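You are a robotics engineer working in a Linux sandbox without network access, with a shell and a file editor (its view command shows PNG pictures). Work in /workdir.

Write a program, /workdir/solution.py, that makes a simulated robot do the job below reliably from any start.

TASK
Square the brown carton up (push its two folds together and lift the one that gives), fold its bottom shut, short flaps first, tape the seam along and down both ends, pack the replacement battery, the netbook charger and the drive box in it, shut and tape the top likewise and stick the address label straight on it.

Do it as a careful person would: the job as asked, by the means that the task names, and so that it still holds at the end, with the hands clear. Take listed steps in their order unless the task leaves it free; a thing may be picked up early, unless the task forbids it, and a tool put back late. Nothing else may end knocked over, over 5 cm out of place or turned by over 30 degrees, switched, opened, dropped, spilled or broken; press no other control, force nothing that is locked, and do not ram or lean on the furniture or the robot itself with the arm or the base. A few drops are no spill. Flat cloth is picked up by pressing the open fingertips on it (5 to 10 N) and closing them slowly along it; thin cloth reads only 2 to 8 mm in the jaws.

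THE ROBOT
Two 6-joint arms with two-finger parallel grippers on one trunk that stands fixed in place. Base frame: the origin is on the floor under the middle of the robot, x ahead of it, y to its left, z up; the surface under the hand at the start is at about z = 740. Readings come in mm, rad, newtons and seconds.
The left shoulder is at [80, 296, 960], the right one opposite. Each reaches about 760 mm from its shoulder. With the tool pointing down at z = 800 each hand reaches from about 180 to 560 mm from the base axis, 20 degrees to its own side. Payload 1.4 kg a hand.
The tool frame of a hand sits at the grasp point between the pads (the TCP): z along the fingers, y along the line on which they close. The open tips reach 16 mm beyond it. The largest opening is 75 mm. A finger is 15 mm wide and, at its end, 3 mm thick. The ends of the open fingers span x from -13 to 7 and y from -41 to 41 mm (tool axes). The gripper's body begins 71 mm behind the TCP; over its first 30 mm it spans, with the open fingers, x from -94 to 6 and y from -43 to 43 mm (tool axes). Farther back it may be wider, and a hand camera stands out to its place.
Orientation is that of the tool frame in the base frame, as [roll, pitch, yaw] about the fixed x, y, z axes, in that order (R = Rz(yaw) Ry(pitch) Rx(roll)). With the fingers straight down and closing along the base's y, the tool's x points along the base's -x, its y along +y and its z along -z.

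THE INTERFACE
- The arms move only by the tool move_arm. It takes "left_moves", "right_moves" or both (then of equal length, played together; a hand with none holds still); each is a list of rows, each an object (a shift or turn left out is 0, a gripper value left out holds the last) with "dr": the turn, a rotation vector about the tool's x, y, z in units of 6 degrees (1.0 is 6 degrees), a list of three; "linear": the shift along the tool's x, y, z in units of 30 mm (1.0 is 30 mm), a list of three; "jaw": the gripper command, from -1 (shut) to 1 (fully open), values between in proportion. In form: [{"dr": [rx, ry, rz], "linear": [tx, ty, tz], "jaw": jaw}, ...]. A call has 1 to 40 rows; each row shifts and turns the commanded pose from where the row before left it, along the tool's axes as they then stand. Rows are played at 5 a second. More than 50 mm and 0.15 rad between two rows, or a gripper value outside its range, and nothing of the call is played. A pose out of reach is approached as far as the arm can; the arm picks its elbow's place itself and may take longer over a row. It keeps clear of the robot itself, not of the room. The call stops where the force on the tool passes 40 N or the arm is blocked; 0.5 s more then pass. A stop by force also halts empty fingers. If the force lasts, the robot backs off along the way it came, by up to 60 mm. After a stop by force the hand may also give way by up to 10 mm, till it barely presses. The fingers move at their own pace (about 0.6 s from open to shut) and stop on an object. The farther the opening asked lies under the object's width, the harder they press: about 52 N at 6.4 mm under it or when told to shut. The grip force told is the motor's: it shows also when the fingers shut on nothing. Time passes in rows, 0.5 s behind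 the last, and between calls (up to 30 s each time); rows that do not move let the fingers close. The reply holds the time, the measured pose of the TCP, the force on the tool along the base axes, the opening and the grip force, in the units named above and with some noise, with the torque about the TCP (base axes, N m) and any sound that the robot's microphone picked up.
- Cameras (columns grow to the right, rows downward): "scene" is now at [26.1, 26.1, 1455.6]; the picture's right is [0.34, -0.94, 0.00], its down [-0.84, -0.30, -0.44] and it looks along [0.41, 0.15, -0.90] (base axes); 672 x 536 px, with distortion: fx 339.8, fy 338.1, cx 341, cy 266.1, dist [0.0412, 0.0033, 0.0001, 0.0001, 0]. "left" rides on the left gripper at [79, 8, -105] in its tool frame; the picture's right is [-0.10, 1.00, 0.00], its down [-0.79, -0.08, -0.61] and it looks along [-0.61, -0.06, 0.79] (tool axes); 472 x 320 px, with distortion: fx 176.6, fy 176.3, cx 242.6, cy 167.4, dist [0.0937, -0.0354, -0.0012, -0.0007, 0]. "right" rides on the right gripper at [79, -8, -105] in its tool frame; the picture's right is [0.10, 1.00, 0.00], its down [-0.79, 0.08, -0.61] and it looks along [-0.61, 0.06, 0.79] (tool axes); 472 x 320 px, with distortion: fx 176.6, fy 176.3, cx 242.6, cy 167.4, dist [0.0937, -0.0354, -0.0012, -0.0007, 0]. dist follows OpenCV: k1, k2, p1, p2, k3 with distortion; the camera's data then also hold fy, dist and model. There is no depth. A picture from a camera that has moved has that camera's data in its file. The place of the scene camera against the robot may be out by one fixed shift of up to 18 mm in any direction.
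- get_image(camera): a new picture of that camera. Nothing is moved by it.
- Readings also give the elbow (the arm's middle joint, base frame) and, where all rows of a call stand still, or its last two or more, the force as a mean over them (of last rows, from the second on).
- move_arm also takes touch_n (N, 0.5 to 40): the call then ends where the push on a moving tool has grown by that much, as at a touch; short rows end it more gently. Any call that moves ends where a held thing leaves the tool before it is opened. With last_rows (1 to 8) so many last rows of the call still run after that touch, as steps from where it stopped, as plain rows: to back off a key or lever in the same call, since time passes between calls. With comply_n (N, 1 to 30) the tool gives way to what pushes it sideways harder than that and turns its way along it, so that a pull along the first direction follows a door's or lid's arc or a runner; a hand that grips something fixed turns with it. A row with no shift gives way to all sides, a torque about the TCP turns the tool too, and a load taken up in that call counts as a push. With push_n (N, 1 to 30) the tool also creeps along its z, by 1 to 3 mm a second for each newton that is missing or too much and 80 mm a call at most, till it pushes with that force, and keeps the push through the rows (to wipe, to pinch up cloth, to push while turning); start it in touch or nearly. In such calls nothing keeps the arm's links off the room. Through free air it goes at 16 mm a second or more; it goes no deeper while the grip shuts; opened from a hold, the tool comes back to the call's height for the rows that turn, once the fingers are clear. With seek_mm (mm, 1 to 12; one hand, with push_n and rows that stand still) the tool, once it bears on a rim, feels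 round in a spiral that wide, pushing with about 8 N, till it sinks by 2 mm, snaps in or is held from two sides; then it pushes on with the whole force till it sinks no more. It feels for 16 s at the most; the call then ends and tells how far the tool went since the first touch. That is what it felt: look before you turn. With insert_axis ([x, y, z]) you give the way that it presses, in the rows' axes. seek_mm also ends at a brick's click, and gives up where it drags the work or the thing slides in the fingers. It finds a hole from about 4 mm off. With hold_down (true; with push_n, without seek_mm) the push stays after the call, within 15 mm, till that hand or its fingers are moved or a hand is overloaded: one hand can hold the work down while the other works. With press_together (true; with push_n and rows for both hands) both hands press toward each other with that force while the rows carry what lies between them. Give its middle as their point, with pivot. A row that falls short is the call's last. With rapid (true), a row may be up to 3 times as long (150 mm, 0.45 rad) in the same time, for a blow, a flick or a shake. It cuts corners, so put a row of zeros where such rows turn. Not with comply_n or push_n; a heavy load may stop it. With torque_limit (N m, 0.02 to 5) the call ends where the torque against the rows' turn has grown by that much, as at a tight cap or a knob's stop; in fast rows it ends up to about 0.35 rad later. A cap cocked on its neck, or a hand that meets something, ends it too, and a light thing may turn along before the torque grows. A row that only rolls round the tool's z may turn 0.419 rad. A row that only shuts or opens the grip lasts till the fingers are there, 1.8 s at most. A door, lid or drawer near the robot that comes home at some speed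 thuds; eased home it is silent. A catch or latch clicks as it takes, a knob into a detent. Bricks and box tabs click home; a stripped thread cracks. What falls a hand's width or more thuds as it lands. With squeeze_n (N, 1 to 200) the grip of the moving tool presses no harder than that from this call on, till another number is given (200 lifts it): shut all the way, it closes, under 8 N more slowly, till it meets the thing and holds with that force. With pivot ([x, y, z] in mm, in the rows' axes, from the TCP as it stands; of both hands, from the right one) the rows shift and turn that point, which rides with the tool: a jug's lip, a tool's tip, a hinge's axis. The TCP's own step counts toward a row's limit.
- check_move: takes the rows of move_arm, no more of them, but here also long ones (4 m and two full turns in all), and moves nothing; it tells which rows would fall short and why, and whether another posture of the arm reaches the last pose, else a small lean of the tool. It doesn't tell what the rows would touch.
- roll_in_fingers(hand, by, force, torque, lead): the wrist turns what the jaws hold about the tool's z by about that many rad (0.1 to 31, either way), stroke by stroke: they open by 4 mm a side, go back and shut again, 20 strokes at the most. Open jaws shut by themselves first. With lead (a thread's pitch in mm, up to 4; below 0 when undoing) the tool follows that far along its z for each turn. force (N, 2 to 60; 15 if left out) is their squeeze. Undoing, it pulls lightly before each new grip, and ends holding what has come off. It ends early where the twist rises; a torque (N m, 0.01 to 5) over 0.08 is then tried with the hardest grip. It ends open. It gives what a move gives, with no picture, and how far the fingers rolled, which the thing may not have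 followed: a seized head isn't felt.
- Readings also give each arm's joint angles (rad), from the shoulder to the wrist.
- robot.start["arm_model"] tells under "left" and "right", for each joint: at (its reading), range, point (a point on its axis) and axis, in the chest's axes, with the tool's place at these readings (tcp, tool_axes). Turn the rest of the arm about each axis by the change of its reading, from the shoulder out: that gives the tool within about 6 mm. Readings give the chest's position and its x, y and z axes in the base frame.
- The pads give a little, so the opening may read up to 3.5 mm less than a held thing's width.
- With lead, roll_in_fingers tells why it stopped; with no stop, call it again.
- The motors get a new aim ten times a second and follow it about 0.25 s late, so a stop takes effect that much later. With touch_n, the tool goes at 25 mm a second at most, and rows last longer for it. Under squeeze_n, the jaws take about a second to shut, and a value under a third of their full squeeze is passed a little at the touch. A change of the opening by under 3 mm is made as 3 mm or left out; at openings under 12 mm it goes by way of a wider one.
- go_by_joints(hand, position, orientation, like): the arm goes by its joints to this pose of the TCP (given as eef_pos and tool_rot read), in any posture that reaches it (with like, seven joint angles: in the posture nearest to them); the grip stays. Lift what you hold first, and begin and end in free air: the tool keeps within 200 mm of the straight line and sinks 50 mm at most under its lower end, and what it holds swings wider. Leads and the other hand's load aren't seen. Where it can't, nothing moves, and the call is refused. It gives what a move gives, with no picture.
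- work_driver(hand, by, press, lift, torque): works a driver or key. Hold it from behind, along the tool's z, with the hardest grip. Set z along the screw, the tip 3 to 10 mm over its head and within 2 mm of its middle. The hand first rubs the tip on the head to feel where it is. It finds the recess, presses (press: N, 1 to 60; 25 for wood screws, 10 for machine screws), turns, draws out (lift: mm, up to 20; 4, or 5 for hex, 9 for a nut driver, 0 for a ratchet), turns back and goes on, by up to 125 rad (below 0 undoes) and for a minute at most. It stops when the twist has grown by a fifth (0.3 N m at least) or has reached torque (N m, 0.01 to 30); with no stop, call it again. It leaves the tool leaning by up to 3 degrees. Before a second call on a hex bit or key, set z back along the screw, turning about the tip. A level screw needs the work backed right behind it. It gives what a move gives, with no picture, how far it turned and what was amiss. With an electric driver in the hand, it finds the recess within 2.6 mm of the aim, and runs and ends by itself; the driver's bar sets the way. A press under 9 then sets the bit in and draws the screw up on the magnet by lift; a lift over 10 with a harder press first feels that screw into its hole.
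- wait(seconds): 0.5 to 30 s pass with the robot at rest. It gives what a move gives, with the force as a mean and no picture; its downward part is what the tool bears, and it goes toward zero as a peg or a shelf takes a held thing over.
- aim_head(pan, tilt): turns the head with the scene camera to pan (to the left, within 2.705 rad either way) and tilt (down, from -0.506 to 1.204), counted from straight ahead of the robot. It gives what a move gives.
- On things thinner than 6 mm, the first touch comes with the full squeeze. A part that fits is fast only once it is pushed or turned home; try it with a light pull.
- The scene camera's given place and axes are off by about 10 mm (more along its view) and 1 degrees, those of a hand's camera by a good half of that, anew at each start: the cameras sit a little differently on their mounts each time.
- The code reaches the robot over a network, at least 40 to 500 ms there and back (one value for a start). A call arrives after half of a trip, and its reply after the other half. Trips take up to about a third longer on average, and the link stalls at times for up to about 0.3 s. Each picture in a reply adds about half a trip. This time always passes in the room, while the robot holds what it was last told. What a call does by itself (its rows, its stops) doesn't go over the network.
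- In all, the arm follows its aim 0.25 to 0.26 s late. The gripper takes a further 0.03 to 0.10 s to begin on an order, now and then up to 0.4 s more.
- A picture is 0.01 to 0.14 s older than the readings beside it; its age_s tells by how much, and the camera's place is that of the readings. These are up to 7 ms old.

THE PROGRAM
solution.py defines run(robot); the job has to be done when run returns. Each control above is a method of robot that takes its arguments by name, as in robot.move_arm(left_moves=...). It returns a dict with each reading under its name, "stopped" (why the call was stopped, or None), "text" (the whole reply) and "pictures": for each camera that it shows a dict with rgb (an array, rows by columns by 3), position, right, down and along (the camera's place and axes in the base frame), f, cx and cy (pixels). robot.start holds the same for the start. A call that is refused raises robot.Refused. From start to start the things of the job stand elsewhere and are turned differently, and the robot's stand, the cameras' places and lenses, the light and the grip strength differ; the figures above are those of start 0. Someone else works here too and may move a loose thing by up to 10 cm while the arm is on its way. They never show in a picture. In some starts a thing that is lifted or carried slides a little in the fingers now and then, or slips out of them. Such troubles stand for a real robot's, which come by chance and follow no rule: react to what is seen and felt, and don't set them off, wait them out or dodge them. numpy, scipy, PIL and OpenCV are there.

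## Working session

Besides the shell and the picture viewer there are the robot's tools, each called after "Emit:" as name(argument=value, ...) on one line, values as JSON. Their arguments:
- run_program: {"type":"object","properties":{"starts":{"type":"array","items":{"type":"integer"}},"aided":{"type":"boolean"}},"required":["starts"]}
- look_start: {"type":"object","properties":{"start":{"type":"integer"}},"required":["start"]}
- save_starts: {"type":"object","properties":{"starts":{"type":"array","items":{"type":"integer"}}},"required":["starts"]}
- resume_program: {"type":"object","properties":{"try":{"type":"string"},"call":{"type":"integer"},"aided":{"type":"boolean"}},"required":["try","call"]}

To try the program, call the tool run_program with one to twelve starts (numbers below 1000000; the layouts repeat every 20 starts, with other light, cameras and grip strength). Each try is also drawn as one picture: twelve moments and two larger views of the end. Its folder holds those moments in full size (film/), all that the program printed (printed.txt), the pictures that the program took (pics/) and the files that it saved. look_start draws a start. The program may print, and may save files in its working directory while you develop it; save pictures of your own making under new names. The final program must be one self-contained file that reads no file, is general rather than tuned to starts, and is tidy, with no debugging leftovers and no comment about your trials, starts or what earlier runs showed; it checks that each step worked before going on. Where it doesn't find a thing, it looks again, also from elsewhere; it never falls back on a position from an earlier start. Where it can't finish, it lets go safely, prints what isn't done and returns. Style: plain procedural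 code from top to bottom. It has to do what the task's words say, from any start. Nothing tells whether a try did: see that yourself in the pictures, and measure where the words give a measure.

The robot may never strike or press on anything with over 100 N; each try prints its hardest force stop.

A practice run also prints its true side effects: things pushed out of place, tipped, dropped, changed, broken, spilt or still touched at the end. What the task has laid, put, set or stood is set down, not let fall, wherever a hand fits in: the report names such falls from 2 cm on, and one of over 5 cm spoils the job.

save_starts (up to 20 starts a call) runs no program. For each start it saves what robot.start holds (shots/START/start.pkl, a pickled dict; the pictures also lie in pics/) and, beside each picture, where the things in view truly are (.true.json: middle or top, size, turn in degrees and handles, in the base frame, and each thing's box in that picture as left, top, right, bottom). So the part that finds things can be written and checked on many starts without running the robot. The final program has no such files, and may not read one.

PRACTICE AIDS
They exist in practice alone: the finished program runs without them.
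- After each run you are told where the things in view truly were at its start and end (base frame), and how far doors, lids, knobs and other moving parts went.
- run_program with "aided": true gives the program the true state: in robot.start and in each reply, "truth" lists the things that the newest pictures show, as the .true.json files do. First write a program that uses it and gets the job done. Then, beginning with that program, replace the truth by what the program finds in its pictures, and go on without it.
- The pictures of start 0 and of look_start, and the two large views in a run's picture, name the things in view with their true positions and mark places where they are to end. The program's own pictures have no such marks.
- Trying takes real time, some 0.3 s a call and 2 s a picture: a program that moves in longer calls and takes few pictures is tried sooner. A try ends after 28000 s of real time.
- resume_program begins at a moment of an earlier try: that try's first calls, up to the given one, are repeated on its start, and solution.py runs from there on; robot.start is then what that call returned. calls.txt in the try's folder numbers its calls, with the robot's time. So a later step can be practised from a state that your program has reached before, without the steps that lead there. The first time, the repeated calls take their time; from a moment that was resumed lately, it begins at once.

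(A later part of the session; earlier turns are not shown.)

```bash
cd /workdir; cat src/square.py src/fold.py
```

```text
# ---------------------------------------------------------------- squaring the carton up and standing it on end
# In the frame of the flat or lying carton, x runs from its left fold to its right one and the flaps to be shut next
# point along -y.

CAMERA_NEAR = tool_axes(-Z, -Y)
FOLD_JAW = 50.0
OUTER_TIP = vec(0, -FOLD_JAW / 2, 16)       # the finger that bears on the right fold


def at_left_fold(x, z):
    return tip_pose(vec(x - 113, 0, z), turn(Y, -30) @ CAMERA_NEAR)


def at_right_fold(angle, x=0.0, z=0.0):
    """The right hand at the rising fold, when the end walls stand at an angle."""
    fold = vec(110 + x, 0, z) + 140 * turn(-Y, angle)[:, 0] + np.interp(angle, [0, 90], [0, 3]) * X - np.interp(angle, [20, 90], [0, 4]) * Z
    return tip_pose(fold, turn(Y, np.interp(angle, [20, 90], [18, 3])) @ CAMERA_NEAR, OUTER_TIP)


def pinching(camera_side, hinge, angle):
    """The hand that holds a long flap whose hinge is at a place, with the fingers at an angle down from +y."""
    return backed((hinge, turn(X, -angle) @ tool_axes(Y, X * camera_side)), 28)


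def fork_poses(camera_side, rim):
    """The hand before the lying carton's upper flap, with its jaws round it, closing as the carton tilts, and high up."""
    R = pinching(camera_side, Z, 50)[1]

    def upper_tip(hinge, angle, jaw, above):
        return hinge + turn(X, -angle) @ vec(0, -11, above) - 16 * R[:, 2] - jaw / 2 * turn(X, -50) @ Z, R

    hinges_up = [vec(0, 1.8 * a - HALF[2], (turn(X, -a) @ vec(0, -rim, 144.5))[2]) for a in np.linspace(0, 28, 13)]
    closing = [upper_tip(hinge, np.interp(k, [0, 12], [12, 50]), np.interp(k, [0, 12], [40, 3]), 1.5) for k, hinge in enumerate(hinges_up)]
    around = upper_tip(hinges_up[0], 0, 58, 5)
    return [backed(around, 45), around] + closing + [pinching(camera_side, vec(0, 10, np.hypot(rim, 146) + 16), 58)]


def landing_poses(camera_side, rim):
    """The hand that sets the hanging carton on an edge and brings it upright about this edge, in its frame then."""
    arc = [pinching(camera_side, vec(0, -73, 0) + turn(X, 90 - angle) @ vec(0, 144.5, rim), min(angle + 22, 93)) for angle in np.linspace(62, 90, 8)]
    return [raised(arc[0], 22), raised(arc[0], 14), raised(arc[0], 6)] + arc


def carry_poses(camera_side, rim, start, goal):
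    first, last = placed(start, fork_poses(camera_side, rim)[-1]), placed(goal, landing_poses(camera_side, rim)[0])
    return line(first, last, 10)


def least_ease(arm, states, poses, jaw, touching=("table",), without=()):
    """The least ease of poses in the carton's frame, for each of its states. The carton and the items don't count."""
    return ease_of(arm, placed(states[:, None], stacked(poses)), touching, NOBODY, jaw, ITEMS + ("carton",) + without).min(1)


def room_for(states, balls):
    """How clear balls in the carton's frame are of what can't be moved, and how many items they meet, for each state."""
    balls = placed_balls(states, balls)
    return (gaps(balls, skip=ITEMS + ("carton", "table")).min(1),
            sum(thing_gap(balls, things[name]).min(1) < 12 for name in ITEMS if name in things))


def squaring_space():
    sides = [part((-135, 0, 30), (25, 25, 30), CARD), part((272, 0, 30), (22, 25, 30), CARD)]
    return balls_of(MODELS["carton"][:2] + sides + sum((lying([161, 0, 0, 0, 0, skew]) for skew in (60, 30, 0, -45)), []), 40)


def squaring_place():
    """A place near the flat carton's where it can be squared up and taken by its flap."""
    left, right = bot.arms.values()
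    now = things["carton"].state
    states = now + np.vstack([np.zeros(3), grid_of(range(-120, 121, 15), range(-100, 101, 20), range(-24, 25, 12))])
    clear, in_way = room_for(states, squaring_space())
    ease = np.min([clear + 3, 55 + on_table(placed_balls(states, balls_of(MODELS["carton"][:2], 300))).min(1) * (states[:, 0] < now[0]),
                   least_ease(left, states, [at_left_fold(-8, 2)], 0),
                   least_ease(right, states, [at_right_fold(angle, 6, 8) for angle in (0, 45, 90, 138)], FOLD_JAW),
                   6 + np.maximum(least_ease(right, states, fork_poses(1, 161)[1::3], 58), least_ease(left, states, fork_poses(-1, 161)[1::3], 58))],
                  axis=0)
    score = np.minimum(ease, 14) - 2 * in_way - apart(states, now) / 25 - 3 * (apart(states, now) > 0)
    return states[score.argmax()]


def open_carton(force):
    """Push the folds together and lift the right one, then press the walls over. Tells whether the carton opened."""
    left, right = bot.arms.values()
    carton = things["carton"]
    left.jaw, right.jaw, right.point = 0, FOLD_JAW, OUTER_TIP
    for _ in range(3):
        reach(left, placed(carton.state, at_left_fold(-8, 45)))
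        reach(right, placed(carton.state, at_right_fold(0, 8, 45)))
        if locate("carton", "right") < 20:
            break
    state = carton.state.copy()
    along = frame_of(state)[1][:, 0]

    def both(left_pose, right_pose, force=0.0, hold=0):
        ends = placed(state, left_pose), placed(state, right_pose)
        follow(*[(arm, line(arm.goal, end, 4) + [end] * hold, along * force * way)
                 for arm, end, way in zip((left, right), ends, (1, -1))], learn=False, rest=2)

    def height(arm):
        p, R = pose_of(arm)
        return (p + R @ arm.point)[2] - TABLE

    follow((left, line(left.goal, placed(state, at_left_fold(-7, 15)), 10)), (right, line(right.goal, placed(state, at_right_fold(0, 7, 15)), 10)))
    settle(left, right)
    both(at_left_fold(-7, -7), at_right_fold(0, 7, -8))
    low, high = height(left) + 1.5, height(right) + 8
    both(at_left_fold(-7, low + 3), at_right_fold(0, 7, high + 3))
    both(at_left_fold(-6, low), at_right_fold(0, 6, high))
    settle(left, right, within=1.0)
    for push, lift in ((6, 0), (force - 1, 0), (force, 10), (force, 20)):
        both(at_left_fold(0, low), at_right_fold(0, 0, high + lift), push, 2)
        cshow('lift',DBG.aid)
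    last, level = 10, high - 6
    for angle, push, down in ((15, 14, 0), (25, 8, 0), (45, 6, 0), (70, 5, 0), (90, 5, 0.6), (100, 6, 2)):
        way = frame_of(state)[1] @ unit(unit(-220 * X - 140 * turn(-Y, angle)[:, 0]) - Z * down)
        path = [placed(state, at_right_fold(a, 0, level)) for a in np.arange(last + 2.5, angle + 1, 2.5)]
        follow((left, [left.goal] * len(path), -along * push * (way @ along)), (right, path, way * push), learn=False)
        last = angle
        cshow('th%d'%angle,DBG.aid); brief(right); brief(left)
        if angle == 45 and abs((pose_of(right)[0] - right.goal[0] - pose_of(left)[0] + left.goal[0]) @ along) > 25:
            follow(*[(arm, [pose_of(arm)] * 3, np.zeros(3)) for arm in (left, right)], learn=False)
            go(right, *placed(state, at_right_fold(0, 5, high)), step=6, learn=False)
            for arm, way in ((right, along), (left, -along)):
                let_off(arm, way * 12 + Z * 45)
            return False
    let_off(left, -along * 25 + Z * 40)
    go(left, left.goal[0] - along * 90 + Z * 90)
    press(right, [placed(state, at_right_fold(a, 0, level)) for a in np.arange(102.5, 139, 2.5)], -Z * 5)
    cshow('over',DBG.aid); brief(right)
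    call("wait", seconds=3)
    press(right, [placed(state, at_right_fold(a, 0, level)) for a in np.arange(135, 92, -2.5)], -Z)
    let_off(right, along * 15 + Z * 50)
    right.point = TIP
    new_thing("carton", *state, 161, 0, 0, 0, 0, 0, model=lying)
    return True


def states_between(a, b, step=8.0):
    return a[:3] + (b[:3] - a[:3]) * np.r_[0, eased(int(apart(a, b) / step) + 2)][:, None]


def swept(a, b, half):
    """Balls all over the room that a box on the table takes up on its way from one state to another."""
    return placed_balls(states_between(a, b, 30), balls_of([part(Z * half[2], half, CARD)])).reshape(-1, 4)


def facing(state, goal):
    """The goal, turned by half turns to lie as near as can be to a state."""
    return np.concatenate(np.broadcast_arrays(goal[:2] + 0 * state[..., :2], state[..., 2:3] + (goal[2] - state[..., 2:3] + 90) % 180 - 90), -1)


def landing(state, goal, rim):
    """How and where near a goal the lying carton is best stood up: ease, arm, side of its camera, state."""
    ends = np.r_[goal[:2], facing(state, goal)[2]] + grid_of(range(-165, 1, 15), range(-120, 201, 20), range(-180, 181, 15))
    ends = ends[np.abs(ends[:, 2] - state[2]) < 130]
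    footprint = balls_of([part(Z * 30, (113, 73, 30), CARD)], 60)
    room = np.minimum(room_for(ends, footprint)[0], on_table(placed_balls(ends, footprint)).min(1) - 5)
    room = np.minimum(room, room_for((ends + state) / 2, balls_of([part(Z * 60, (113, 100, 35), CARD)], 60))[0])
    room = np.minimum(room, box_gap(placed_balls(ends, np.array([(-113, -135, 150, 0), (113, -135, 150, 0)])), CHEST).min(1))
    off = apart(ends, facing(ends, goal))
    options = []
    for arm in bot.arms.values():
        for camera_side in (1, -1):
            poses = landing_poses(camera_side, rim)[::5]
            ease = np.minimum(room, least_ease(arm, state[None], fork_poses(camera_side, rim), 58) + 8)
            ease = np.minimum(ease, least_ease(arm, ends, poses + [backed(poses[-1], 55)], 24))
            ease = np.minimum(ease, least_ease(arm, (ends + state) / 2, poses[:1], 24))
            score = np.minimum(ease, 12) - off / 30 - 2 * (off > 0) - np.abs(ends[:, 2] - state[2]) / 60
            options.append((score.max(), ease[score.argmax()], arm, camera_side, ends[score.argmax()]))
    return max(options, key=lambda option: option[0])[1:]


def forking_place():
    """A place near the lying carton's where its upper flap is in easy reach."""
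    now = things["carton"].state
    states = now[:3] + grid_of(range(-120, 121, 20), range(-120, 121, 20), range(-45, 46, 15))
    ease = np.max([least_ease(arm, states, fork_poses(camera_side, now[3])[::3], 58) for arm in bot.arms.values() for camera_side in (1, -1)], axis=0)
    ease = np.minimum(ease, room_for(states, balls_of(lying(now[3:]), 60))[0])
    return states[np.argmax(np.minimum(ease, 12) - apart(states, now) / 25)]


def stand_up(goal):
    """Take the lying carton by its upper flap and stand it near a goal with this flap on top. Tells whether it worked."""
    carton = things["carton"]
    rim = carton.state[3]
    for _ in range(4):
        ease, arm, camera_side, end = landing(carton.state[:3], goal, rim)
        print('landing',ease,arm.side,camera_side,end)
        if ease < 2:
            slide("carton", forking_place(), [vec(x, 0, 146) for x in (-40, 0, 40)], 75, 3)
            continue
        clear(swept(carton.state, end, (113, 110, 30)))
        above, around, *closing, high = fork_poses(camera_side, rim)
        park(other(arm))
        arm.jaw = 58
        reach(arm, placed(carton.state, above))
        if still_there("carton"):
            break
    else:
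        raise Trouble("the lying carton's flap is out of reach")
    state = carton.state[:3] + np.r_[frame_of(carton.state)[1][:2, 0] * 143 * np.sin(np.radians(carton.state[8])), 0]
    go(arm, *placed(state, above), step=8)
    go(arm, *placed(state, around), step=8)
    settle(arm)
    closing = [placed(state, pose) for pose in closing]
    arm.jaw = 40
    follow((arm, line(arm.goal, closing[0], 3)), ramp=58, learn=False, squeeze_n=200)
    cshow('touch',DBG.aid); print(arm.width)
    arm.jaw = 0
    follow((arm, closing[1:]), ramp=40, learn=False, rest=3)
    cshow('shut',DBG.aid); print(arm.width)
    if not 1 < arm.width < 8:
        arm.jaw = 58
        follow((arm, closing[::-1] + line(placed(state, around), placed(state, above), 8)), learn=False)
        return False
    go(arm, *placed(state, high), step=6)
    cshow('high',DBG.aid)
    follow((arm, carry_poses(camera_side, rim, state, end)))
    settle(arm)
    cshow('hang',DBG.aid)
    follow((arm, [placed(end, pose) for pose in landing_poses(camera_side, rim)]), learn=False, rest=3)
    cshow('down',DBG.aid); brief(arm)
    set_jaw(arm, 30)
    go(arm, *backed(pose_of(arm), 55), step=10)
    new_thing("carton", *end, rim, 0, 0, 0, 0, 0, model=standing)
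    return True

# ---------------------------------------------------------------- folding the flaps
# In the frame of the standing carton, x runs along the seam. Flaps 0 and 1 are the short ones, 2 and 3 the long ones.

SHANK = np.r_[2:6, 8:20]


def on_flap(rim, flap, angle):
    """Where the fingertips bear on a flap that is folded in by an angle."""
    hinge, inward, _ = hinges(rim)[flap]
    along, onward = flap_axes(inward, angle)
    return hinge + along * np.interp(angle, [0, 90, 135], [58, 50, 54] if flap < 2 else [50] * 3) - onward * 4


def on_wall(rim, flap, off=4):
    """A point outside the wall under a flap."""
    hinge, inward, _ = hinges(rim)[flap]
    return hinge - inward * off - Z * 12


def ranked_tools(arm, state, stages, best_way):
    """Orientations for the closed fingers in the carton's frame, best first, their scores and the arm's balls.

    Each stage is the angles of the flaps and the place of the fingertips, which alone may touch the carton."""
    R = tools((0, 15, 30, 45, 60, 72))
    cost = 13 * size(R[:, :, 2] - unit(best_way))
    ease = np.full(len(R), 30.0)
    for angles, point in stages:
        R, cost, ease = (a[ease > 0] for a in (R, cost, ease))
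        pose = placed(state, tip_pose(point, R))
        gap = thing_gap(body(arm, joints_for(arm, *pose)[0], 0), SimpleNamespace(model=standing, state=np.r_[state[:4], angles, 0]))
        ease = np.min([ease, ease_of(arm, pose, (), NOBODY, 0, ITEMS + ("carton",)), 10 + 3 * gap[:, SHANK].min(1), gap[:, 20:].min(1)], axis=0)
    best = np.argsort(cost - ease)[:min(25, (ease > 0).sum())]
    poses = placed(state, tip_pose(np.array([point for _, point in stages]), R[best, None]))
    return R[best], (ease - cost)[best], body(arm, joints_for(arm, *poses)[0], 0)


def best_pair(left, right):
    """The score and the orientations of the best pair out of two rankings, with the arms clear of each other."""
    if not len(left[0]) or not len(right[0]):
        return -99, None
    gap = ball_gap(left[2][:, None], right[2])
    gap[..., :12] += 12
    score = (left[1][:, None] + right[1] + np.minimum(left[1][:, None], right[1])) / 3 + np.minimum(gap.min((2, 3)) - 45, 0)
    i, k = np.unravel_index(score.argmax(), score.shape)
    return score[i, k], (left[0][i], right[0][k])


def flaps_by_hand(state, flaps):
    """Two opposite flaps, the left hand's first."""
    return sorted(flaps, key=lambda flap: -(frame_of(state)[1] @ hinges(0)[flap][0])[1])


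def short_flap_tools(state):
    rankings = []
    for arm, flap in zip(bot.arms.values(), flaps_by_hand(state, (0, 1))):
        stages = [((max(a, 0), max(a, 0), 0, 0), on_flap(state[3], flap, a)) for a in (90, -20, 0, 45, 135)]
        rankings.append(ranked_tools(arm, state, stages, hinges(0)[flap][1] * 0.6 - Z))
    return best_pair(*rankings)


def long_flap_tools(state):
    rankings = []
    for arm, flap in zip(bot.arms.values(), flaps_by_hand(state, (2, 3))):
        fold = [((90, 90, max(a, 0) * (flap == 2), max(a, 0) * (flap == 3)), on_flap(state[3], flap, a)) for a in (-20, 0, 90)]
        anvil = [((90, 90, 0, 0), on_wall(state[3], flap))] * 3
        rankings.append(ranked_tools(arm, state, fold + anvil if arm.side == "left" else anvil + fold, hinges(0)[flap][1] - Z * 0.8))
    return best_pair(*rankings)


def folding_place(rim):
    """The work place if the short flaps can be folded there, else the nearest place on the way to the robot's middle where they can."""
    states = states_between(bot.work, vec(370, np.clip(bot.work[1], -60, 60), 90), 16)
    clear = room_for(states, balls_of([part(Z * 40, (113, 73, 40), CARD)]))[0]
    return states[np.argmax([min(short_flap_tools(np.r_[state, rim])[0], gap, 13) - k / 3 for k, (state, gap) in enumerate(zip(states, clear))])]


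def drag(goal):
    """Pinch an upright long flap and slide the standing carton to a goal."""
    carton = things["carton"]
    side, camera_side, lean, shift = grid_of((1, -1), (1, -1), range(-40, 41, 10), (-60, 0, 60)).T
    for _ in range(6):
        inset = 48 * np.sin(np.radians(carton.state[np.where(side > 0, 7, 6)]))
        grips = np.c_[shift, side * (71.5 - inset), 0 * side + carton.state[3] + 48], turn(Y, lean) @ tool_axes(-Z, X * camera_side[:, None])
        goal = facing(carton.state, goal)
        if apart(carton.state, goal) < 12:
            return
        states, options = states_between(carton.state, goal, 16), []
        for arm in bot.arms.values():
            ease = ease_of(arm, placed(states[:, None], raised(grips, 25)), (), NOBODY, 36, ITEMS + ("carton",))
            ease[0] = np.min([ease_of(arm, placed(carton.state, raised(grips, z)), ("carton",), NOBODY, 36) for z in (0, 55)], axis=0)
            ease = np.minimum.accumulate(ease)
            score = (ease > 3).sum(0) * 10 + ease[-1].clip(0, 12) - np.abs(lean) / 20 - np.abs(shift) / 30
            options.append((score.max(), arm, score.argmax(), states[(ease[:, score.argmax()] > 3).sum() - 1]))
        score, arm, k, end = max(options, key=lambda option: option[0])
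        print('drag',carton.state[:3],end,arm.side,side[k],camera_side[k],lean[k],shift[k],round(score),len(states))
        if score < 15:
            break
        grip = grips[0][k], grips[1][k]
        clear(swept(carton.state, end, (113, 73, 30)))
        park(other(arm))
        arm.jaw = 36
        reach(arm, placed(carton.state, raised(grip, 55)))
        if not still_there("carton"):
            continue
        go(arm, *placed(carton.state, grip), step=8)
        settle(arm)
        set_jaw(arm, 0, squeeze_n=30)
        if 0.5 < arm.width < 8:
            follow((arm, [placed(state, raised(grip, 2)) for state in states_between(carton.state, end)]))
            settle(arm)
            carton.state[:3] = end
        cshow('dragged',DBG.aid); brief(arm)
        set_jaw(arm, 36)
        go(arm, *raised(arm.goal, 55), step=10)
        locate("carton")
    raise Trouble("the carton could not be slid to its place")


def tip_path(state, R, points):
    return [placed(state, tip_pose(point, R)) for point in points]


def flap_move(arm, state, flap, R, last, angle):
    """The move that takes a flap on from one angle to the next, with the push that it is felt to need."""
    inward = frame_of(state)[1] @ hinges(0)[flap][1]
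    before, after = np.interp([last, angle], *(([0, 45], [0, 5.6]) if flap < 2 else ([0, 18, 30], [0, 8, 7])))
    push = turn(np.cross(Z, inward), angle - last) @ (0.75 * felt(arm) + 0.25 * before * flap_axes(inward, last)[1])
    push = push + (after - before) * flap_axes(inward, angle)[1]
    return arm, tip_path(state, R, [on_flap(state[3], flap, a) for a in np.linspace(last, angle, 4)[1:]]), push * min(1, 14 / size(push))


def lag(arm):
    return size(pose_of(arm)[0] - arm.goal[0])


def come_to_flaps(choose, flaps, place):
    """Bring the closed fingers before two opposite flaps. Tells the arm, its flap and its orientation for each."""
    carton = things["carton"]
    for _ in range(4):
        score, pair = choose(carton.state)
        if score < 8 or flaps != (0, 1):
            drag(place)
            score, pair = choose(carton.state)
        print('tools',round(score),*[x for R in pair for x in ((R[:,2]*10).round(),(R[:,0]*10).round())])
        hands = list(zip(bot.arms.values(), flaps_by_hand(carton.state, flaps), pair))
        for arm, flap, R in hands:
            arm.jaw = 0
            travel(arm, placed(carton.state, tip_pose(on_flap(carton.state[3], flap, -28), R)))
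        settle(*bot.arms.values())
        if still_there("carton"):
            return hands
    raise Trouble("the carton does not stay in its place")


def leave_flaps(hands):
    follow(*[(arm, line(arm.goal, raised(backed(arm.goal, 55), 25))) for arm, _, _ in hands], learn=False)


def fold_short_flaps():
    """Fold both short flaps far in at once and keep them there a while, so that they spring back to level."""
    hands = come_to_flaps(short_flap_tools, (0, 1), folding_place(things["carton"].state[3]))
    state = things["carton"].state

    def sweep(angles):
        follow(*[(arm, tip_path(state, R, [on_flap(state[3], flap, a) for a in angles]), np.zeros(3)) for arm, flap, R in hands],
               learn=False, rest=0)

    sweep(np.linspace(-22, 0, 5))
    angles = list(range(0, 141, 10)) + [148, 148]
    for last, angle in zip(angles, angles[1:]):
        stopped = follow(*[flap_move(arm, state, flap, R, last, angle) for arm, flap, R in hands], learn=False)
        off = np.inf if stopped else max(lag(arm) for arm, _, _ in hands)
        if off > 25:
            break
        if angle%20==0 or angle>140: cshow('sh%d'%angle,DBG.aid); print('    ',*[x for a,_,_ in hands for x in (felt(a),(pose_of(a)[0]-a.goal[0]).round())])
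    else:
        call("wait", seconds=20)
        state[4:6] = 90
    sweep(np.linspace(angle - 8, max(angle - 90, -20), 9))
    leave_flaps(hands)
    cshow('off',DBG.aid)
    return off < 14


def fold_long_flaps():
    """Crease the long flaps one after the other, while the other hand backs the carton. Tells whether both went down."""
    hands = come_to_flaps(long_flap_tools, (2, 3), bot.work)
    state = things["carton"].state
    for (arm, flap, R), (anvil, wall, anvil_R) in (hands, hands[::-1]):
        before, at = tip_path(state, R, [on_flap(state[3], flap, a) for a in (-20, 0)])
        near, backing = tip_path(state, anvil_R, [on_wall(state[3], wall, off) for off in (18, 4)])
        inward = frame_of(state)[1] @ hinges(0)[flap][1]
        follow((arm, line(arm.goal, before, 10)), (anvil, line(anvil.goal, near, 10)))
        settle(arm, anvil)
        follow((arm, line(before, at, 6)), (anvil, line(near, backing, 6)))
        angles = (0, 5, 10, 15, 20, 25, 30, 37, 45, 55, 65, 75, 85, 92, 92)
        for last, angle in zip(angles, angles[1:]):
            move = flap_move(arm, state, flap, R, last, angle)
            follow(move, (anvil, [backing], -inward * (move[2] @ inward)), learn=False)
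            if angle in(15,30,55,92): cshow('lg%d'%angle,DBG.aid); print('    ',*[x for a in (arm,anvil) for x in (felt(a),(pose_of(a)[0]-a.goal[0]).round())])
            if lag(arm) > 17:
                break
        else:
            call("wait", seconds=20)
            state[4 + flap] = 53
        path = tip_path(state, R, [on_flap(state[3], flap, a) for a in np.linspace(angle, 0, 9)[1:]])
        follow((arm, path, np.zeros(3)), (anvil, [backing], np.zeros(3)), learn=False)
        follow((arm, line(arm.goal, before, 10)), (anvil, line(backing, near, 10)), learn=False)
    leave_flaps(hands)
    cshow('off',DBG.aid)
    return state[6:8].min() > 40
```

```bash
cd /workdir; cat src/tape.py src/debug.py exp/f4.py exp/gun.py exp/tape.py exp/e35.py; cat last.sh
```

```text
# ---------------------------------------------------------------- taping
# The tape is laid along +x of the standing carton's frame: up the first end wall, over the top and down the last.

ROLLER = vec(141, -50.3, 29)        # its middle, in the gun's frame
ROLLER_RADIUS = 12.0


def gun_grip(lean, camera_side, x):
    """A hand's pose on the gun's handle, in the gun's frame."""
    return vec(x, -18, 29), tool_axes(turn(-Y, lean) @ -Z, X * camera_side)


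def held_balls(model, grip, spacing=28):
    balls = balls_of(model, spacing)
    return np.c_[(balls[:, :3] - grip[0]) @ grip[1], np.full(len(balls), 2.0)]


def rolling(grip, roller, elevation):
    """The hand that holds the gun with its roller at a place and its handle raised by an angle."""
    axes = turn(-Y, elevation) @ axes_of(-X, Z, Y)
    return roller + axes @ (grip[0] - ROLLER), axes @ grip[1]


def tape_poses(grip, top):
    """The hand at the turning points of a run of tape."""
    return [rolling(grip, vec(x, 0, top + z), elevation) for x, z, elevation in (
        (-138, -50, 78), (-125, -50, 78), (-125, 12, 72), (-55, 12, 65), (30, 12, 53), (100, 12, 44), (125, 12, 43), (125, -50, 44), (135, -50, 72))]


def with_gun(grip):
    return imagined(bot.arms["right"], holds=held_balls(MODELS["gun"], grip, 40), jaw=22)


def holder(state, top, grip, first):
    """The ease and the pose of the left hand that holds the carton down for the first or the second half of the run."""
    if first:
        tilt, camera_side, along = grid_of(range(25, 56, 10), (1, -1), (50, 70)).T
        poses = tip_pose(np.c_[along, 0 * along, top + 0 * along], turn(Y, tilt) @ tool_axes(-Z, X * camera_side[:, None]))
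    else:
        R = tools((20, 35, 50, 62), 30, 45)
        poses = tip_pose(np.repeat([vec(x, -54, top) for x in (-60, -20, 20, 60)], len(R), 0), np.tile(R, (4, 1, 1)))
    arm, stages = with_gun(grip), tape_poses(grip, top)
    partner = body(arm, joints_for(arm, *placed(state, stacked(stages[:4] if first else stages[4:])))[0]).reshape(-1, 4)
    ease = np.minimum(*[ease_of(bot.arms["left"], placed(state, raised(poses, z)), (), partner, 40 * first, ITEMS + ("carton", "gun")) for z in (0, 50)])
    hand = with_radii(poses[0][:, None] + HAND[:, :3] @ back(poses[1]), HAND[:, 3])
    ease = np.minimum(ease, box_gap(hand, part(Z * top / 2, (113, 73, top / 2), CARD)).min(1) + 5)
    k = np.argmax(np.minimum(ease, 25) - tilt_of(poses[1]) / 10)
    return ease[k], (poses[0][k], poses[1][k])


def work_place():
    """Where the long flaps are best folded and taped, and the grip on the gun for it."""
    states = grid_of(range(380, 501, 15), range(-200, 141, 20), range(140, 181, 5))
    clear, in_way = room_for(states, balls_of([part(Z * 40, (113, 73, 40), CARD)]))
    grips = [gun_grip(lean, 1, -38) for lean in (0, 10, 20)]
    ease = np.array([least_ease(with_gun(grip), states, tape_poses(grip, 164) + tape_poses(grip, 97), 22, (), ("gun",)) for grip in grips])
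    score = np.minimum(np.minimum(ease.max(0), clear - 5), 20) - in_way / 2 - np.abs(states[:, 2] - 150) / 12
    options = []
    for k in np.argsort(-score)[:24]:
        grip = grips[ease[:, k].argmax()]
        held = min(holder(states[k], 164, grip, first)[0] for first in (True, False))
        options.append((score[k] + min(held, 20) + np.clip(short_flap_tools(np.r_[states[k], 94])[0], 6, 13) / 2, states[k], grip,ease[:,k],clear[k],held))
    print('work',*[max(options, key=lambda option: option[0])[i] for i in (1,3,4,5)])
    return max(options, key=lambda option: option[0])[1:3]

import pickle,os,copy,time
np.set_printoptions(precision=1,suppress=True,linewidth=170)
DBG=SimpleNamespace(T={},n=0,aid=False)
NAMES={'battery':'replacement battery','charger':'netbook charger','drive box':'drive box','feeder':'label feeder','gun':'red tape gun','leaflet':'carton leaflet','carton':'brown carton'}
_call=call
def call(name,**args):
    r=_call(name,**args); DBG.n+=1
    for t in r.get('truth') or []: DBG.T[t['name']]=t
    for k in r:
        if k not in bot.robot.start and 'allow a turn' not in k and 'mean' not in k and k not in('taken','stops so far') and 'stopped in' not in k: print(f'  [{DBG.n}] {k}: {str(r[k])[:160]}')
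    if r.get('stopped'): print(f'  [{DBG.n}] STOP',r['stopped'][:200])
    return r
def world(): return dict(arms={h:dict(vars(a)) for h,a in bot.arms.items()},T=DBG.T,n=DBG.n,bot={k:v for k,v in vars(bot).items() if k not in('robot','reply','arms')},
    things={n:{**vars(t),'model':t.model.__name__ if callable(t.model) else None} for n,t in things.items()})
def set_world(d):
    for h,a in bot.arms.items(): vars(a).update(d['arms'][h])
    vars(bot).update(d['bot']); DBG.T=d['T']; DBG.n=d['n']; things.clear()
    for n,t in d['things'].items(): things[n]=SimpleNamespace(**{**t,'model':globals()[t['model']] if t['model'] else MODELS.get(n)})
def keep(r,cam,tag):
    p=r['pictures'][cam]; cv2.imwrite(tag+'.png',p['rgb'][:,:,::-1]); pickle.dump(dict(p=p,truth=r.get('truth'),**world()),open(tag+'.pkl','wb'))
def snap(cam,tag): keep(call('get_image',camera=cam),cam,tag)
_view_from=view_from
def view_from(reply,camera):
    if bot.robot and 'stopped' in reply: keep(reply,camera,'v%03d_%s'%(DBG.n,camera))
    return _view_from(reply,camera)
def checkpoint(name,**extra):
    pickle.dump(dict(extra=extra,**world()),open(f'ck_{name}.pkl','wb')); print(f'== checkpoint {name} call {DBG.n}')
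def restore(robot,path):
    L,R=connect(robot); d=pickle.load(open('/workdir/runs/'+path+'.pkl','rb')); set_world(d); take_readings(robot.start)
    return L,R,d['extra']
def angles(): return ' '.join('%s:%d'%(''.join(w[0] for w in n.split()[2:]),t['now']) for n,t in sorted(DBG.T.items()) if 'now' in t and abs(t['now'])>2.5 and not n.endswith(('back wall','right wall')))
def cpose():
    T=DBG.T; f=np.array(T['brown carton']['centre']); b=T['brown carton back wall']; n=-unit(b['axis']); v=f-np.array(b['centre']); v=unit(v-n*(v@n))
    return (f+np.array(b['centre']))/2, np.column_stack([np.cross(v,n),v,n])
def cshow(tag='',fresh=False):
    if fresh: call('get_image',camera='scene')
    if 'brown carton' not in DBG.T: return print(f'#{DBG.n} {tag}')
    c,C=cpose(); t=DBG.T['brown carton']; print(f'#{DBG.n} {tag} c',c.round(),'front',t['centre'][:2],t['yaw'],'n',(C[:,2]*100).round(),angles())
def tshow(name,tag=''):
    t=DBG.T.get(NAMES[name],{}); print(f'#{DBG.n} {tag} {name} true',t.get('centre'),t.get('yaw'),t.get('tilt'),'mine',things[name].state if name in things else None)
def brief(arm,tag=''):
    p,R=pose_of(arm)
    print(f'   {tag} {arm.side[0]} p',p,'err',p-arm.goal[0],np.degrees(rotvec(R@arm.goal[1].T)),'felt',felt(arm),'w',arm.width)
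def errs():
    print('  ',*['%s%s'%(n[:3],vec(*(t.state[:2]-DBG.T[NAMES[n]]['centre'][:2]),(t.state[2]-DBG.T[NAMES[n]]['yaw']+90)%180-90).round()) for n,t in things.items() if NAMES.get(n) in DBG.T])
def views(tag):
    tg=placed_balls(things['carton'].state,balls_of([part(Z*things['carton'].state[3]*.7,(113,73,things['carton'].state[3]*.7),CARD)],300))[:,:3]
    for a in bot.arms.values():
        for pose in survey_poses(a,tg,2): travel(a,pose); look(a.side)
        park(a)
def run(robot):
    L,R,_=restore(robot,'047_start33/ck_c'); DBG.aid=True
    things['carton'].state=np.r_[things['carton'].state[:3],161,0,0,0,0,0]
    bot.work,bot.grip=work_place()
    locate('carton')
    assert stand_up(folding_place(161)); locate('carton'); cshow('up',True); checkpoint('d'); assert cpose()[1][2,2]<-.99
    views('up')
    assert fold_short_flaps(); locate('carton'); checkpoint('e')
    print(fold_long_flaps()); locate('carton'); cshow('creased',True); checkpoint('f')
ROLLER=vec(142,-50,0); GCOM=vec(20,0,0)
def grip(beta,camside,gx=-55):
    z=vec(np.sin(np.radians(beta)),0,-np.cos(np.radians(beta)))
    return vec(gx,-17.5,0),tool_axes(z,camside*X)
def hand_for(o,G,gr): return o+G@gr[0],G@gr[1]
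def gun_from(arm,gr):
    p,R=pose_of(arm); G=R@gr[1].T; return p-G@gr[0],G
def roller_pose(r,s,eps):
    e=np.radians(eps); gx=-(np.cos(e)*s+np.sin(e)*Z); gz=np.cross(Z,s); G=np.column_stack([gx,np.cross(gz,gx),gz])
    return r-G@ROLLER,G
def take(R,gr):
    g,G=gunframe(); p,T=hand_for(g,G,gr); R.jaw=50
    follow((R,swing(R,R.goal,(p-T[:,2]*70,T)))); settle(R); go(R,p,step=10); settle(R); set_jaw(R,0)
    R.load=(4.5,gr[1].T@(GCOM-gr[0]))
def put(R,gr,o,G):
    p,T=hand_for(o,G,gr)
    go(R,R.goal[0]+Z*25,step=8); go(R,p+Z*25,T); settle(R); go(R,p,step=6); R.load=None; go(R,p,learn=False); set_jaw(R,50); go(R,p-T[:,2]*80)
def regrasp(R):
    g,G=gunframe(); g1=grip(0,-1,-60); take(R,g1)
    G2=turn(Z,50); put(R,g1,g+G@vec(35,9,0)-G2@vec(35,9,0),G2)
    call('get_image',camera='right'); print(DBG.T['red tape gun'])
    gr=grip(30,1); g,G=gunframe(); p,T=hand_for(g,G,gr)
    follow((R,swing(R,R.goal,(p-T[:,2]*70+Z*30,T))))
    take(R,gr); brief(R); print(R.width,DBG.T['red tape gun'])
    go(R,R.goal[0]+Z*150,step=12)
    return gr
GUN_BALLS=np.array([(x,-17.5,0,18) for x in range(-140,-20,22)]+[(35+28*np.cos(a),9+28*np.sin(a),0,36) for a in np.arange(6)*np.pi/3]+[(105,-20,z,18) for z in(-15,15)]+[(142,-50,z,13) for z in(-17,0,17)],float)
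def hold_gun(R,gr):
    R.holds=np.c_[(GUN_BALLS[:,:3]-gr[0])@gr[1],GUN_BALLS[:,3]]; room.pop('red tape gun',None)
def take(R,gr,g=None,G=None):
    if g is None: g,G=gunframe()
    p,T=hand_for(g,G,gr); R.jaw=50; room.pop('red tape gun',None)
    room['gun']=[(g+G@vec(35,9,0),G,vec(54,54,29)),(g+G@vec(-90,-17,0),G,vec(66,11,15)),(g+G@vec(120,-35,0),G,vec(35,27,29))]
    travel(R,(p-T[:,2]*60,T)); settle(R); go(R,p,step=10); settle(R); set_jaw(R,0,squeeze_n=200); room.pop('gun')
    R.load=(4.5,gr[1].T@(GCOM-gr[0])); print('took',R.width)
def regrasp(R,gr):
    call('get_image',camera='scene'); g,G=gunframe(); g1=grip(0,-1,-60); take(R,g1)
    G2=turn(Z,50); g2=g+G@vec(35,9,0)-G2@vec(35,9,0); put(R,g1,g2,G2)
    call('get_image',camera='right')
    if not hasattr(DBG,'dry'): g2,G2=gunframe()
    take(R,gr,g2,G2); hold_gun(R,gr); go(R,R.goal[0]+Z*120,step=12)
def hold_pose(c,s,top,along,dz=0):
    T=tool_axes(-Z-s*0.75,s); return c+s*along+Z*(top+dz)-T@vec(-6,0,16),T
def hold_flaps(a,c,s,top,along=55):
    a.jaw=50; travel(a,hold_pose(c,s,top,along,55)); settle(a); a.jaw=30
    follow((a,line(a.goal,hold_pose(c,s,top,along),6),-Z*16),ramp=50,learn=False); follow((a,[a.goal]*2,-Z*17),learn=False)
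def taper(R,gr,c,s,top):
    R.point=gr[1].T@(ROLLER-gr[0]); n=np.cross(Z,s)
    P=lambda a,z,e: hand_for(*roller_pose(c+s*a+Z*(top+z),s,e),gr)
    st=[None]
    def mv(a,z,e,fa=0,fz=0,step=5,tag=''):
        k0=st[0]; k1=vec(a,z,e); st[0]=k1
        m=int(np.ceil(max(np.linalg.norm((k1-k0)[:2])/step,abs(k1-k0)[2]/2.5,2)))
        follow((R,[P(*(k0+(k1-k0)*i/m)) for i in range(1,m+1)],s*fa+Z*fz),learn=False)
        o,G=gun_from(R,gr); r=o+G@ROLLER-c-Z*top; f=felt(R); call('get_image',camera='scene'); cc,CC=cpose()
        print(DBG.n,tag,(a,z,e),'at',vec(r@s,r@n,r[2]).round(),'e%.0f'%np.degrees(np.arcsin(-G[2,0])),'f',vec(f@s,f@n,f[2]).round(),'c',vec((cc-c)@s,(cc-c)@n,cc[2]).round(),angles())
    return P,st,mv
def taper(R,gr,c,s,top,off):
    R.point=gr[1].T@(ROLLER-gr[0]); n=np.cross(Z,s); F=np.column_stack([s,n,Z])
    P=lambda a,z,e: hand_for(*roller_pose(c+s*a+Z*(top+z)+F@off,s,e),gr)
    st=[None]
    def where():
        o,G=gun_from(R,gr); return (o+G@ROLLER-c-Z*top)@F-off,G
    def mv(a,z,e,fa=0,fz=0,step=5,learn=False):
        k0=st[0]; k1=vec(a,z,e); st[0]=k1
        m=int(np.ceil(max(np.linalg.norm((k1-k0)[:2])/step,abs(k1-k0)[2]/2.5,2)))
        follow((R,[P(*(k0+(k1-k0)*i/m)) for i in range(1,m+1)],s*fa+Z*fz),learn=learn,rest=2)
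        r,G=where(); f=felt(R); call('get_image',camera='scene'); cc,CC=cpose()
        print(DBG.n,(a,z,e),'at',r.round(),'e%.0f'%np.degrees(np.arcsin(-G[2,0])),'f',(f@F).round(),'c',((cc-c)@F).round(),angles().replace('lw:87',''))
        return r
    return P,st,mv
def run(robot):
    L,R,_=restore(robot,'041_start3/ck_b'); gr=grip(30,1); top=904
    c,u,w=cframe(); c[2]=0; s=-u; off=vec(0,10,0); P,st,mv=taper(R,gr,c,s,top,off); st[0]=vec(-150,-50,78)
    mv(-138,-52,78,learn=True); settle(R); mv(-128,-52,78,1); r=mv(-128,-52,78,4); off[0]+=r[0]+125
    mv(-125,-35,76,4,1); mv(-125,-15,74,3,1); mv(-125,-8,73,0,1); mv(-124,14,72,0,1); mv(-110,15,70,1,0); snap('left','l0')
    mv(-108,12,70,1,-5); mv(-100,12,69,1,-12); mv(-70,12,66,1,-12); mv(-55,12,65,1,-12); snap('left','l1'); checkpoint('a',c=c,s=s,off=off)
    L.jaw=30; go(L,L.goal[0]+Z*40+s*30,push=0*Z,learn=False); go(L,L.goal[0]+Z*20+s*90,learn=False); snap('left','l2'); park(L)
    mv(0,12,57,1,-12); mv(50,12,50,1,-12); mv(90,12,44,1,-11); mv(102,12,43,1,-1); checkpoint('b',c=c,s=s,off=off); snap('scene','s1')
    mv(124,12,42,1,0); mv(126,-10,42,0,-1); mv(125,-30,44,-1,-1); mv(125,-48,45,-1,-1); snap('scene','s2'); checkpoint('c',c=c,s=s,off=off)
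    mv(125,-50,52,-1,-1); mv(125,-50,62,0,-2);  mv(135,-55,72,0,-2); mv(165,-50,72,0,0); snap('scene','s3'); checkpoint('d')
#!/bin/bash
ls -d runs/* | tail -1
```

```bash
cd /workdir; d=$(./last.sh); echo $d; ls $d | head -50; cat $d/printed.txt | cut -c1-220 | head -70
```

```text
runs/051_start33
calls.txt
ck_d.pkl
film
film.png
pics
printed.txt
solution.py
v169_scene.pkl
v169_scene.png
v173_left.pkl
v173_left.png
v187_left.pkl
v187_left.png
v194_left.pkl
v194_left.png
v208_left.pkl
v208_left.png
v215_left.pkl
v215_left.png
v232_left.pkl
v232_left.png
v237_scene.pkl
v237_scene.png
v260_scene.pkl
v260_scene.png
v265_left.pkl
v265_left.png
v268_left.pkl
v268_left.png
v272_right.pkl
v272_right.png
v275_right.pkl
v275_right.png
v282_scene.pkl
v282_scene.png
v297_scene.pkl
v297_scene.png
v306_scene.pkl
v306_scene.png
work [425.  20. 170.] [-61.   14.1  22.8] 45.79188779573411 23.864037509441566
   fit carton scene 0.72 [333.2  75.2 -91.1 161.   -1.1   5.3  -2.5   5.8  -0.1]
landing 5.379204406527833 left -1 [366.3 180.  -30. ]
move battery 11 left [371. 331. 168.] [380. 375. 168.] 0.0
   fit battery left 0.96 [368.6 331.  168. ]
take battery left 46.0
   fit battery left 0.99 [380.7 374.1 167.8]
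move charger 7 left [531. 100. 110.] [555. 350. 110.] 15.0
   fit charger left 1.00 [529.1  96.7 109.5]
take charger left 39.9
   fit charger left 0.95 [552.2 350.6 111. ]
move drive box 5 left [533. 248. -27.] [ 330. -125.   18.] 0.0
   fit drive box left 0.59 0.59 0.57 [533.7 246.4 -27.6]
take drive box left 55.0
   fit drive box left 0.48 0.47 0.40 [ 326.6 -130.6   17.4]
   fit carton scene 0.63 0.66 [334.3  69.6 -90.4 161.    1.4   2.2  -2.5   0.6  -3.5]
  [244] STOP stopped in row 5 (left hand): the held thing left the tool; the commanded pose is now the measured one
#245 touch c [339.  75. 814.] front [339.0, 72.0] -91.0 n [100.  -2.  -0.] lw:90
40.3
#247 shut c [372.  74. 846.] front [344.0, 75.0] -92.0 n [ 92.  -3. -38.] bbf:-20 lw:90
4.2
#249 high c [345.  77. 866.] front [300.0, 79.0] -92.0 n [ 78.  -3. -63.] bbf:-14 ftf:4 lw:89
#253 hang c [319. 110. 883.] front [284.0, 50.0] -30.0 n [ 12.  22. -97.] bbf:-8 lw:89
#255 down c [356. 164. 864.] front [321.0, 102.0] -30.0 n [ -7. -12. -99.] bbf:4 btf:4 lw:89
    l p [405.2 238.7 950.7] err [ 2.5 -4.5 21.8] [-1.6 -2.9  0.3] felt [ -0.5   1.3 -10.4] w 2.5
   fit carton scene 0.54 0.54 0.54 0.54 [365.9 186.8 -27.8 161.    0.2  -3.2  -1.3  -4.1  -1. ]
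#261 up c [362. 171. 856.] front [332.0, 116.0] -27.0 n [  -0.   -0. -100.] bbf:-3 lw:89
== checkpoint d call 261
drag [365.9 186.8 -27.8] [411.3  20.  -30. ] left 1.0 -1.0 -20.0 0.0 141 13
   fit carton scene 0.60 0.60 0.60 [367.4 187.5 -27.8 161.   -0.6  -3.6   0.3  -2.5  -0.7]
#292 dragged c [402.  24. 858.] front [354.0, -29.0] -30.0 n [   1.    1. -100.] lw:78
    l p [449.2  84.9 951.6] err [ 0.5 -0.1  0.6] [-0.1 -0.1  0.1] felt [0. 0. 0.] w 2.7
   fit carton scene 0.69 [407.4  28.3 -28.7 161.   -2.4  -0.5  -2.   -1.4  11. ]
tools 15 [ 7.  0. -7.] [-7.  0. -7.] [ 0.  5. -9.] [-0. -9. -5.]
   fit carton scene 0.65 [405.6  28.9 -29.4 161.    1.   -0.4  -1.4  -1.7   9.8]
#310 sh20 c [374.  -3. 856.] front [320.0, -49.0] -12.0 n [  -0.   -0. -100.] bbf:-3 lw:51 rbf:8
     [ 2.3 -0.9 -0.4] [ 1. -1.  2.] [-3.   0.7 -1. ] [-4.  0.  1.]
#313 sh40 c [374.  16. 856.] front [308.0, -10.0] -10.0 n [  -0.   -0. -100.] bbf:-8 lbf:4 lw:30 rbf:9
     [ 2.4 -0.8 -1.7] [3. 2. 0.] [-3.1  1.2 -2.5] [-13.  -1.  -8.]
#317 off c [365.  36. 856.] front [344.0, -33.0] 3.0 n [  -0.   -0. -100.] bbf:-5 lw:69
Traceback (most recent call last):
  File "solution.py", line 1739, in run
    assert fold_short_flaps(); locate('carton'); checkpoint('e')
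           ~~~~~~~~~~~~~~~~^^
AssertionError
```

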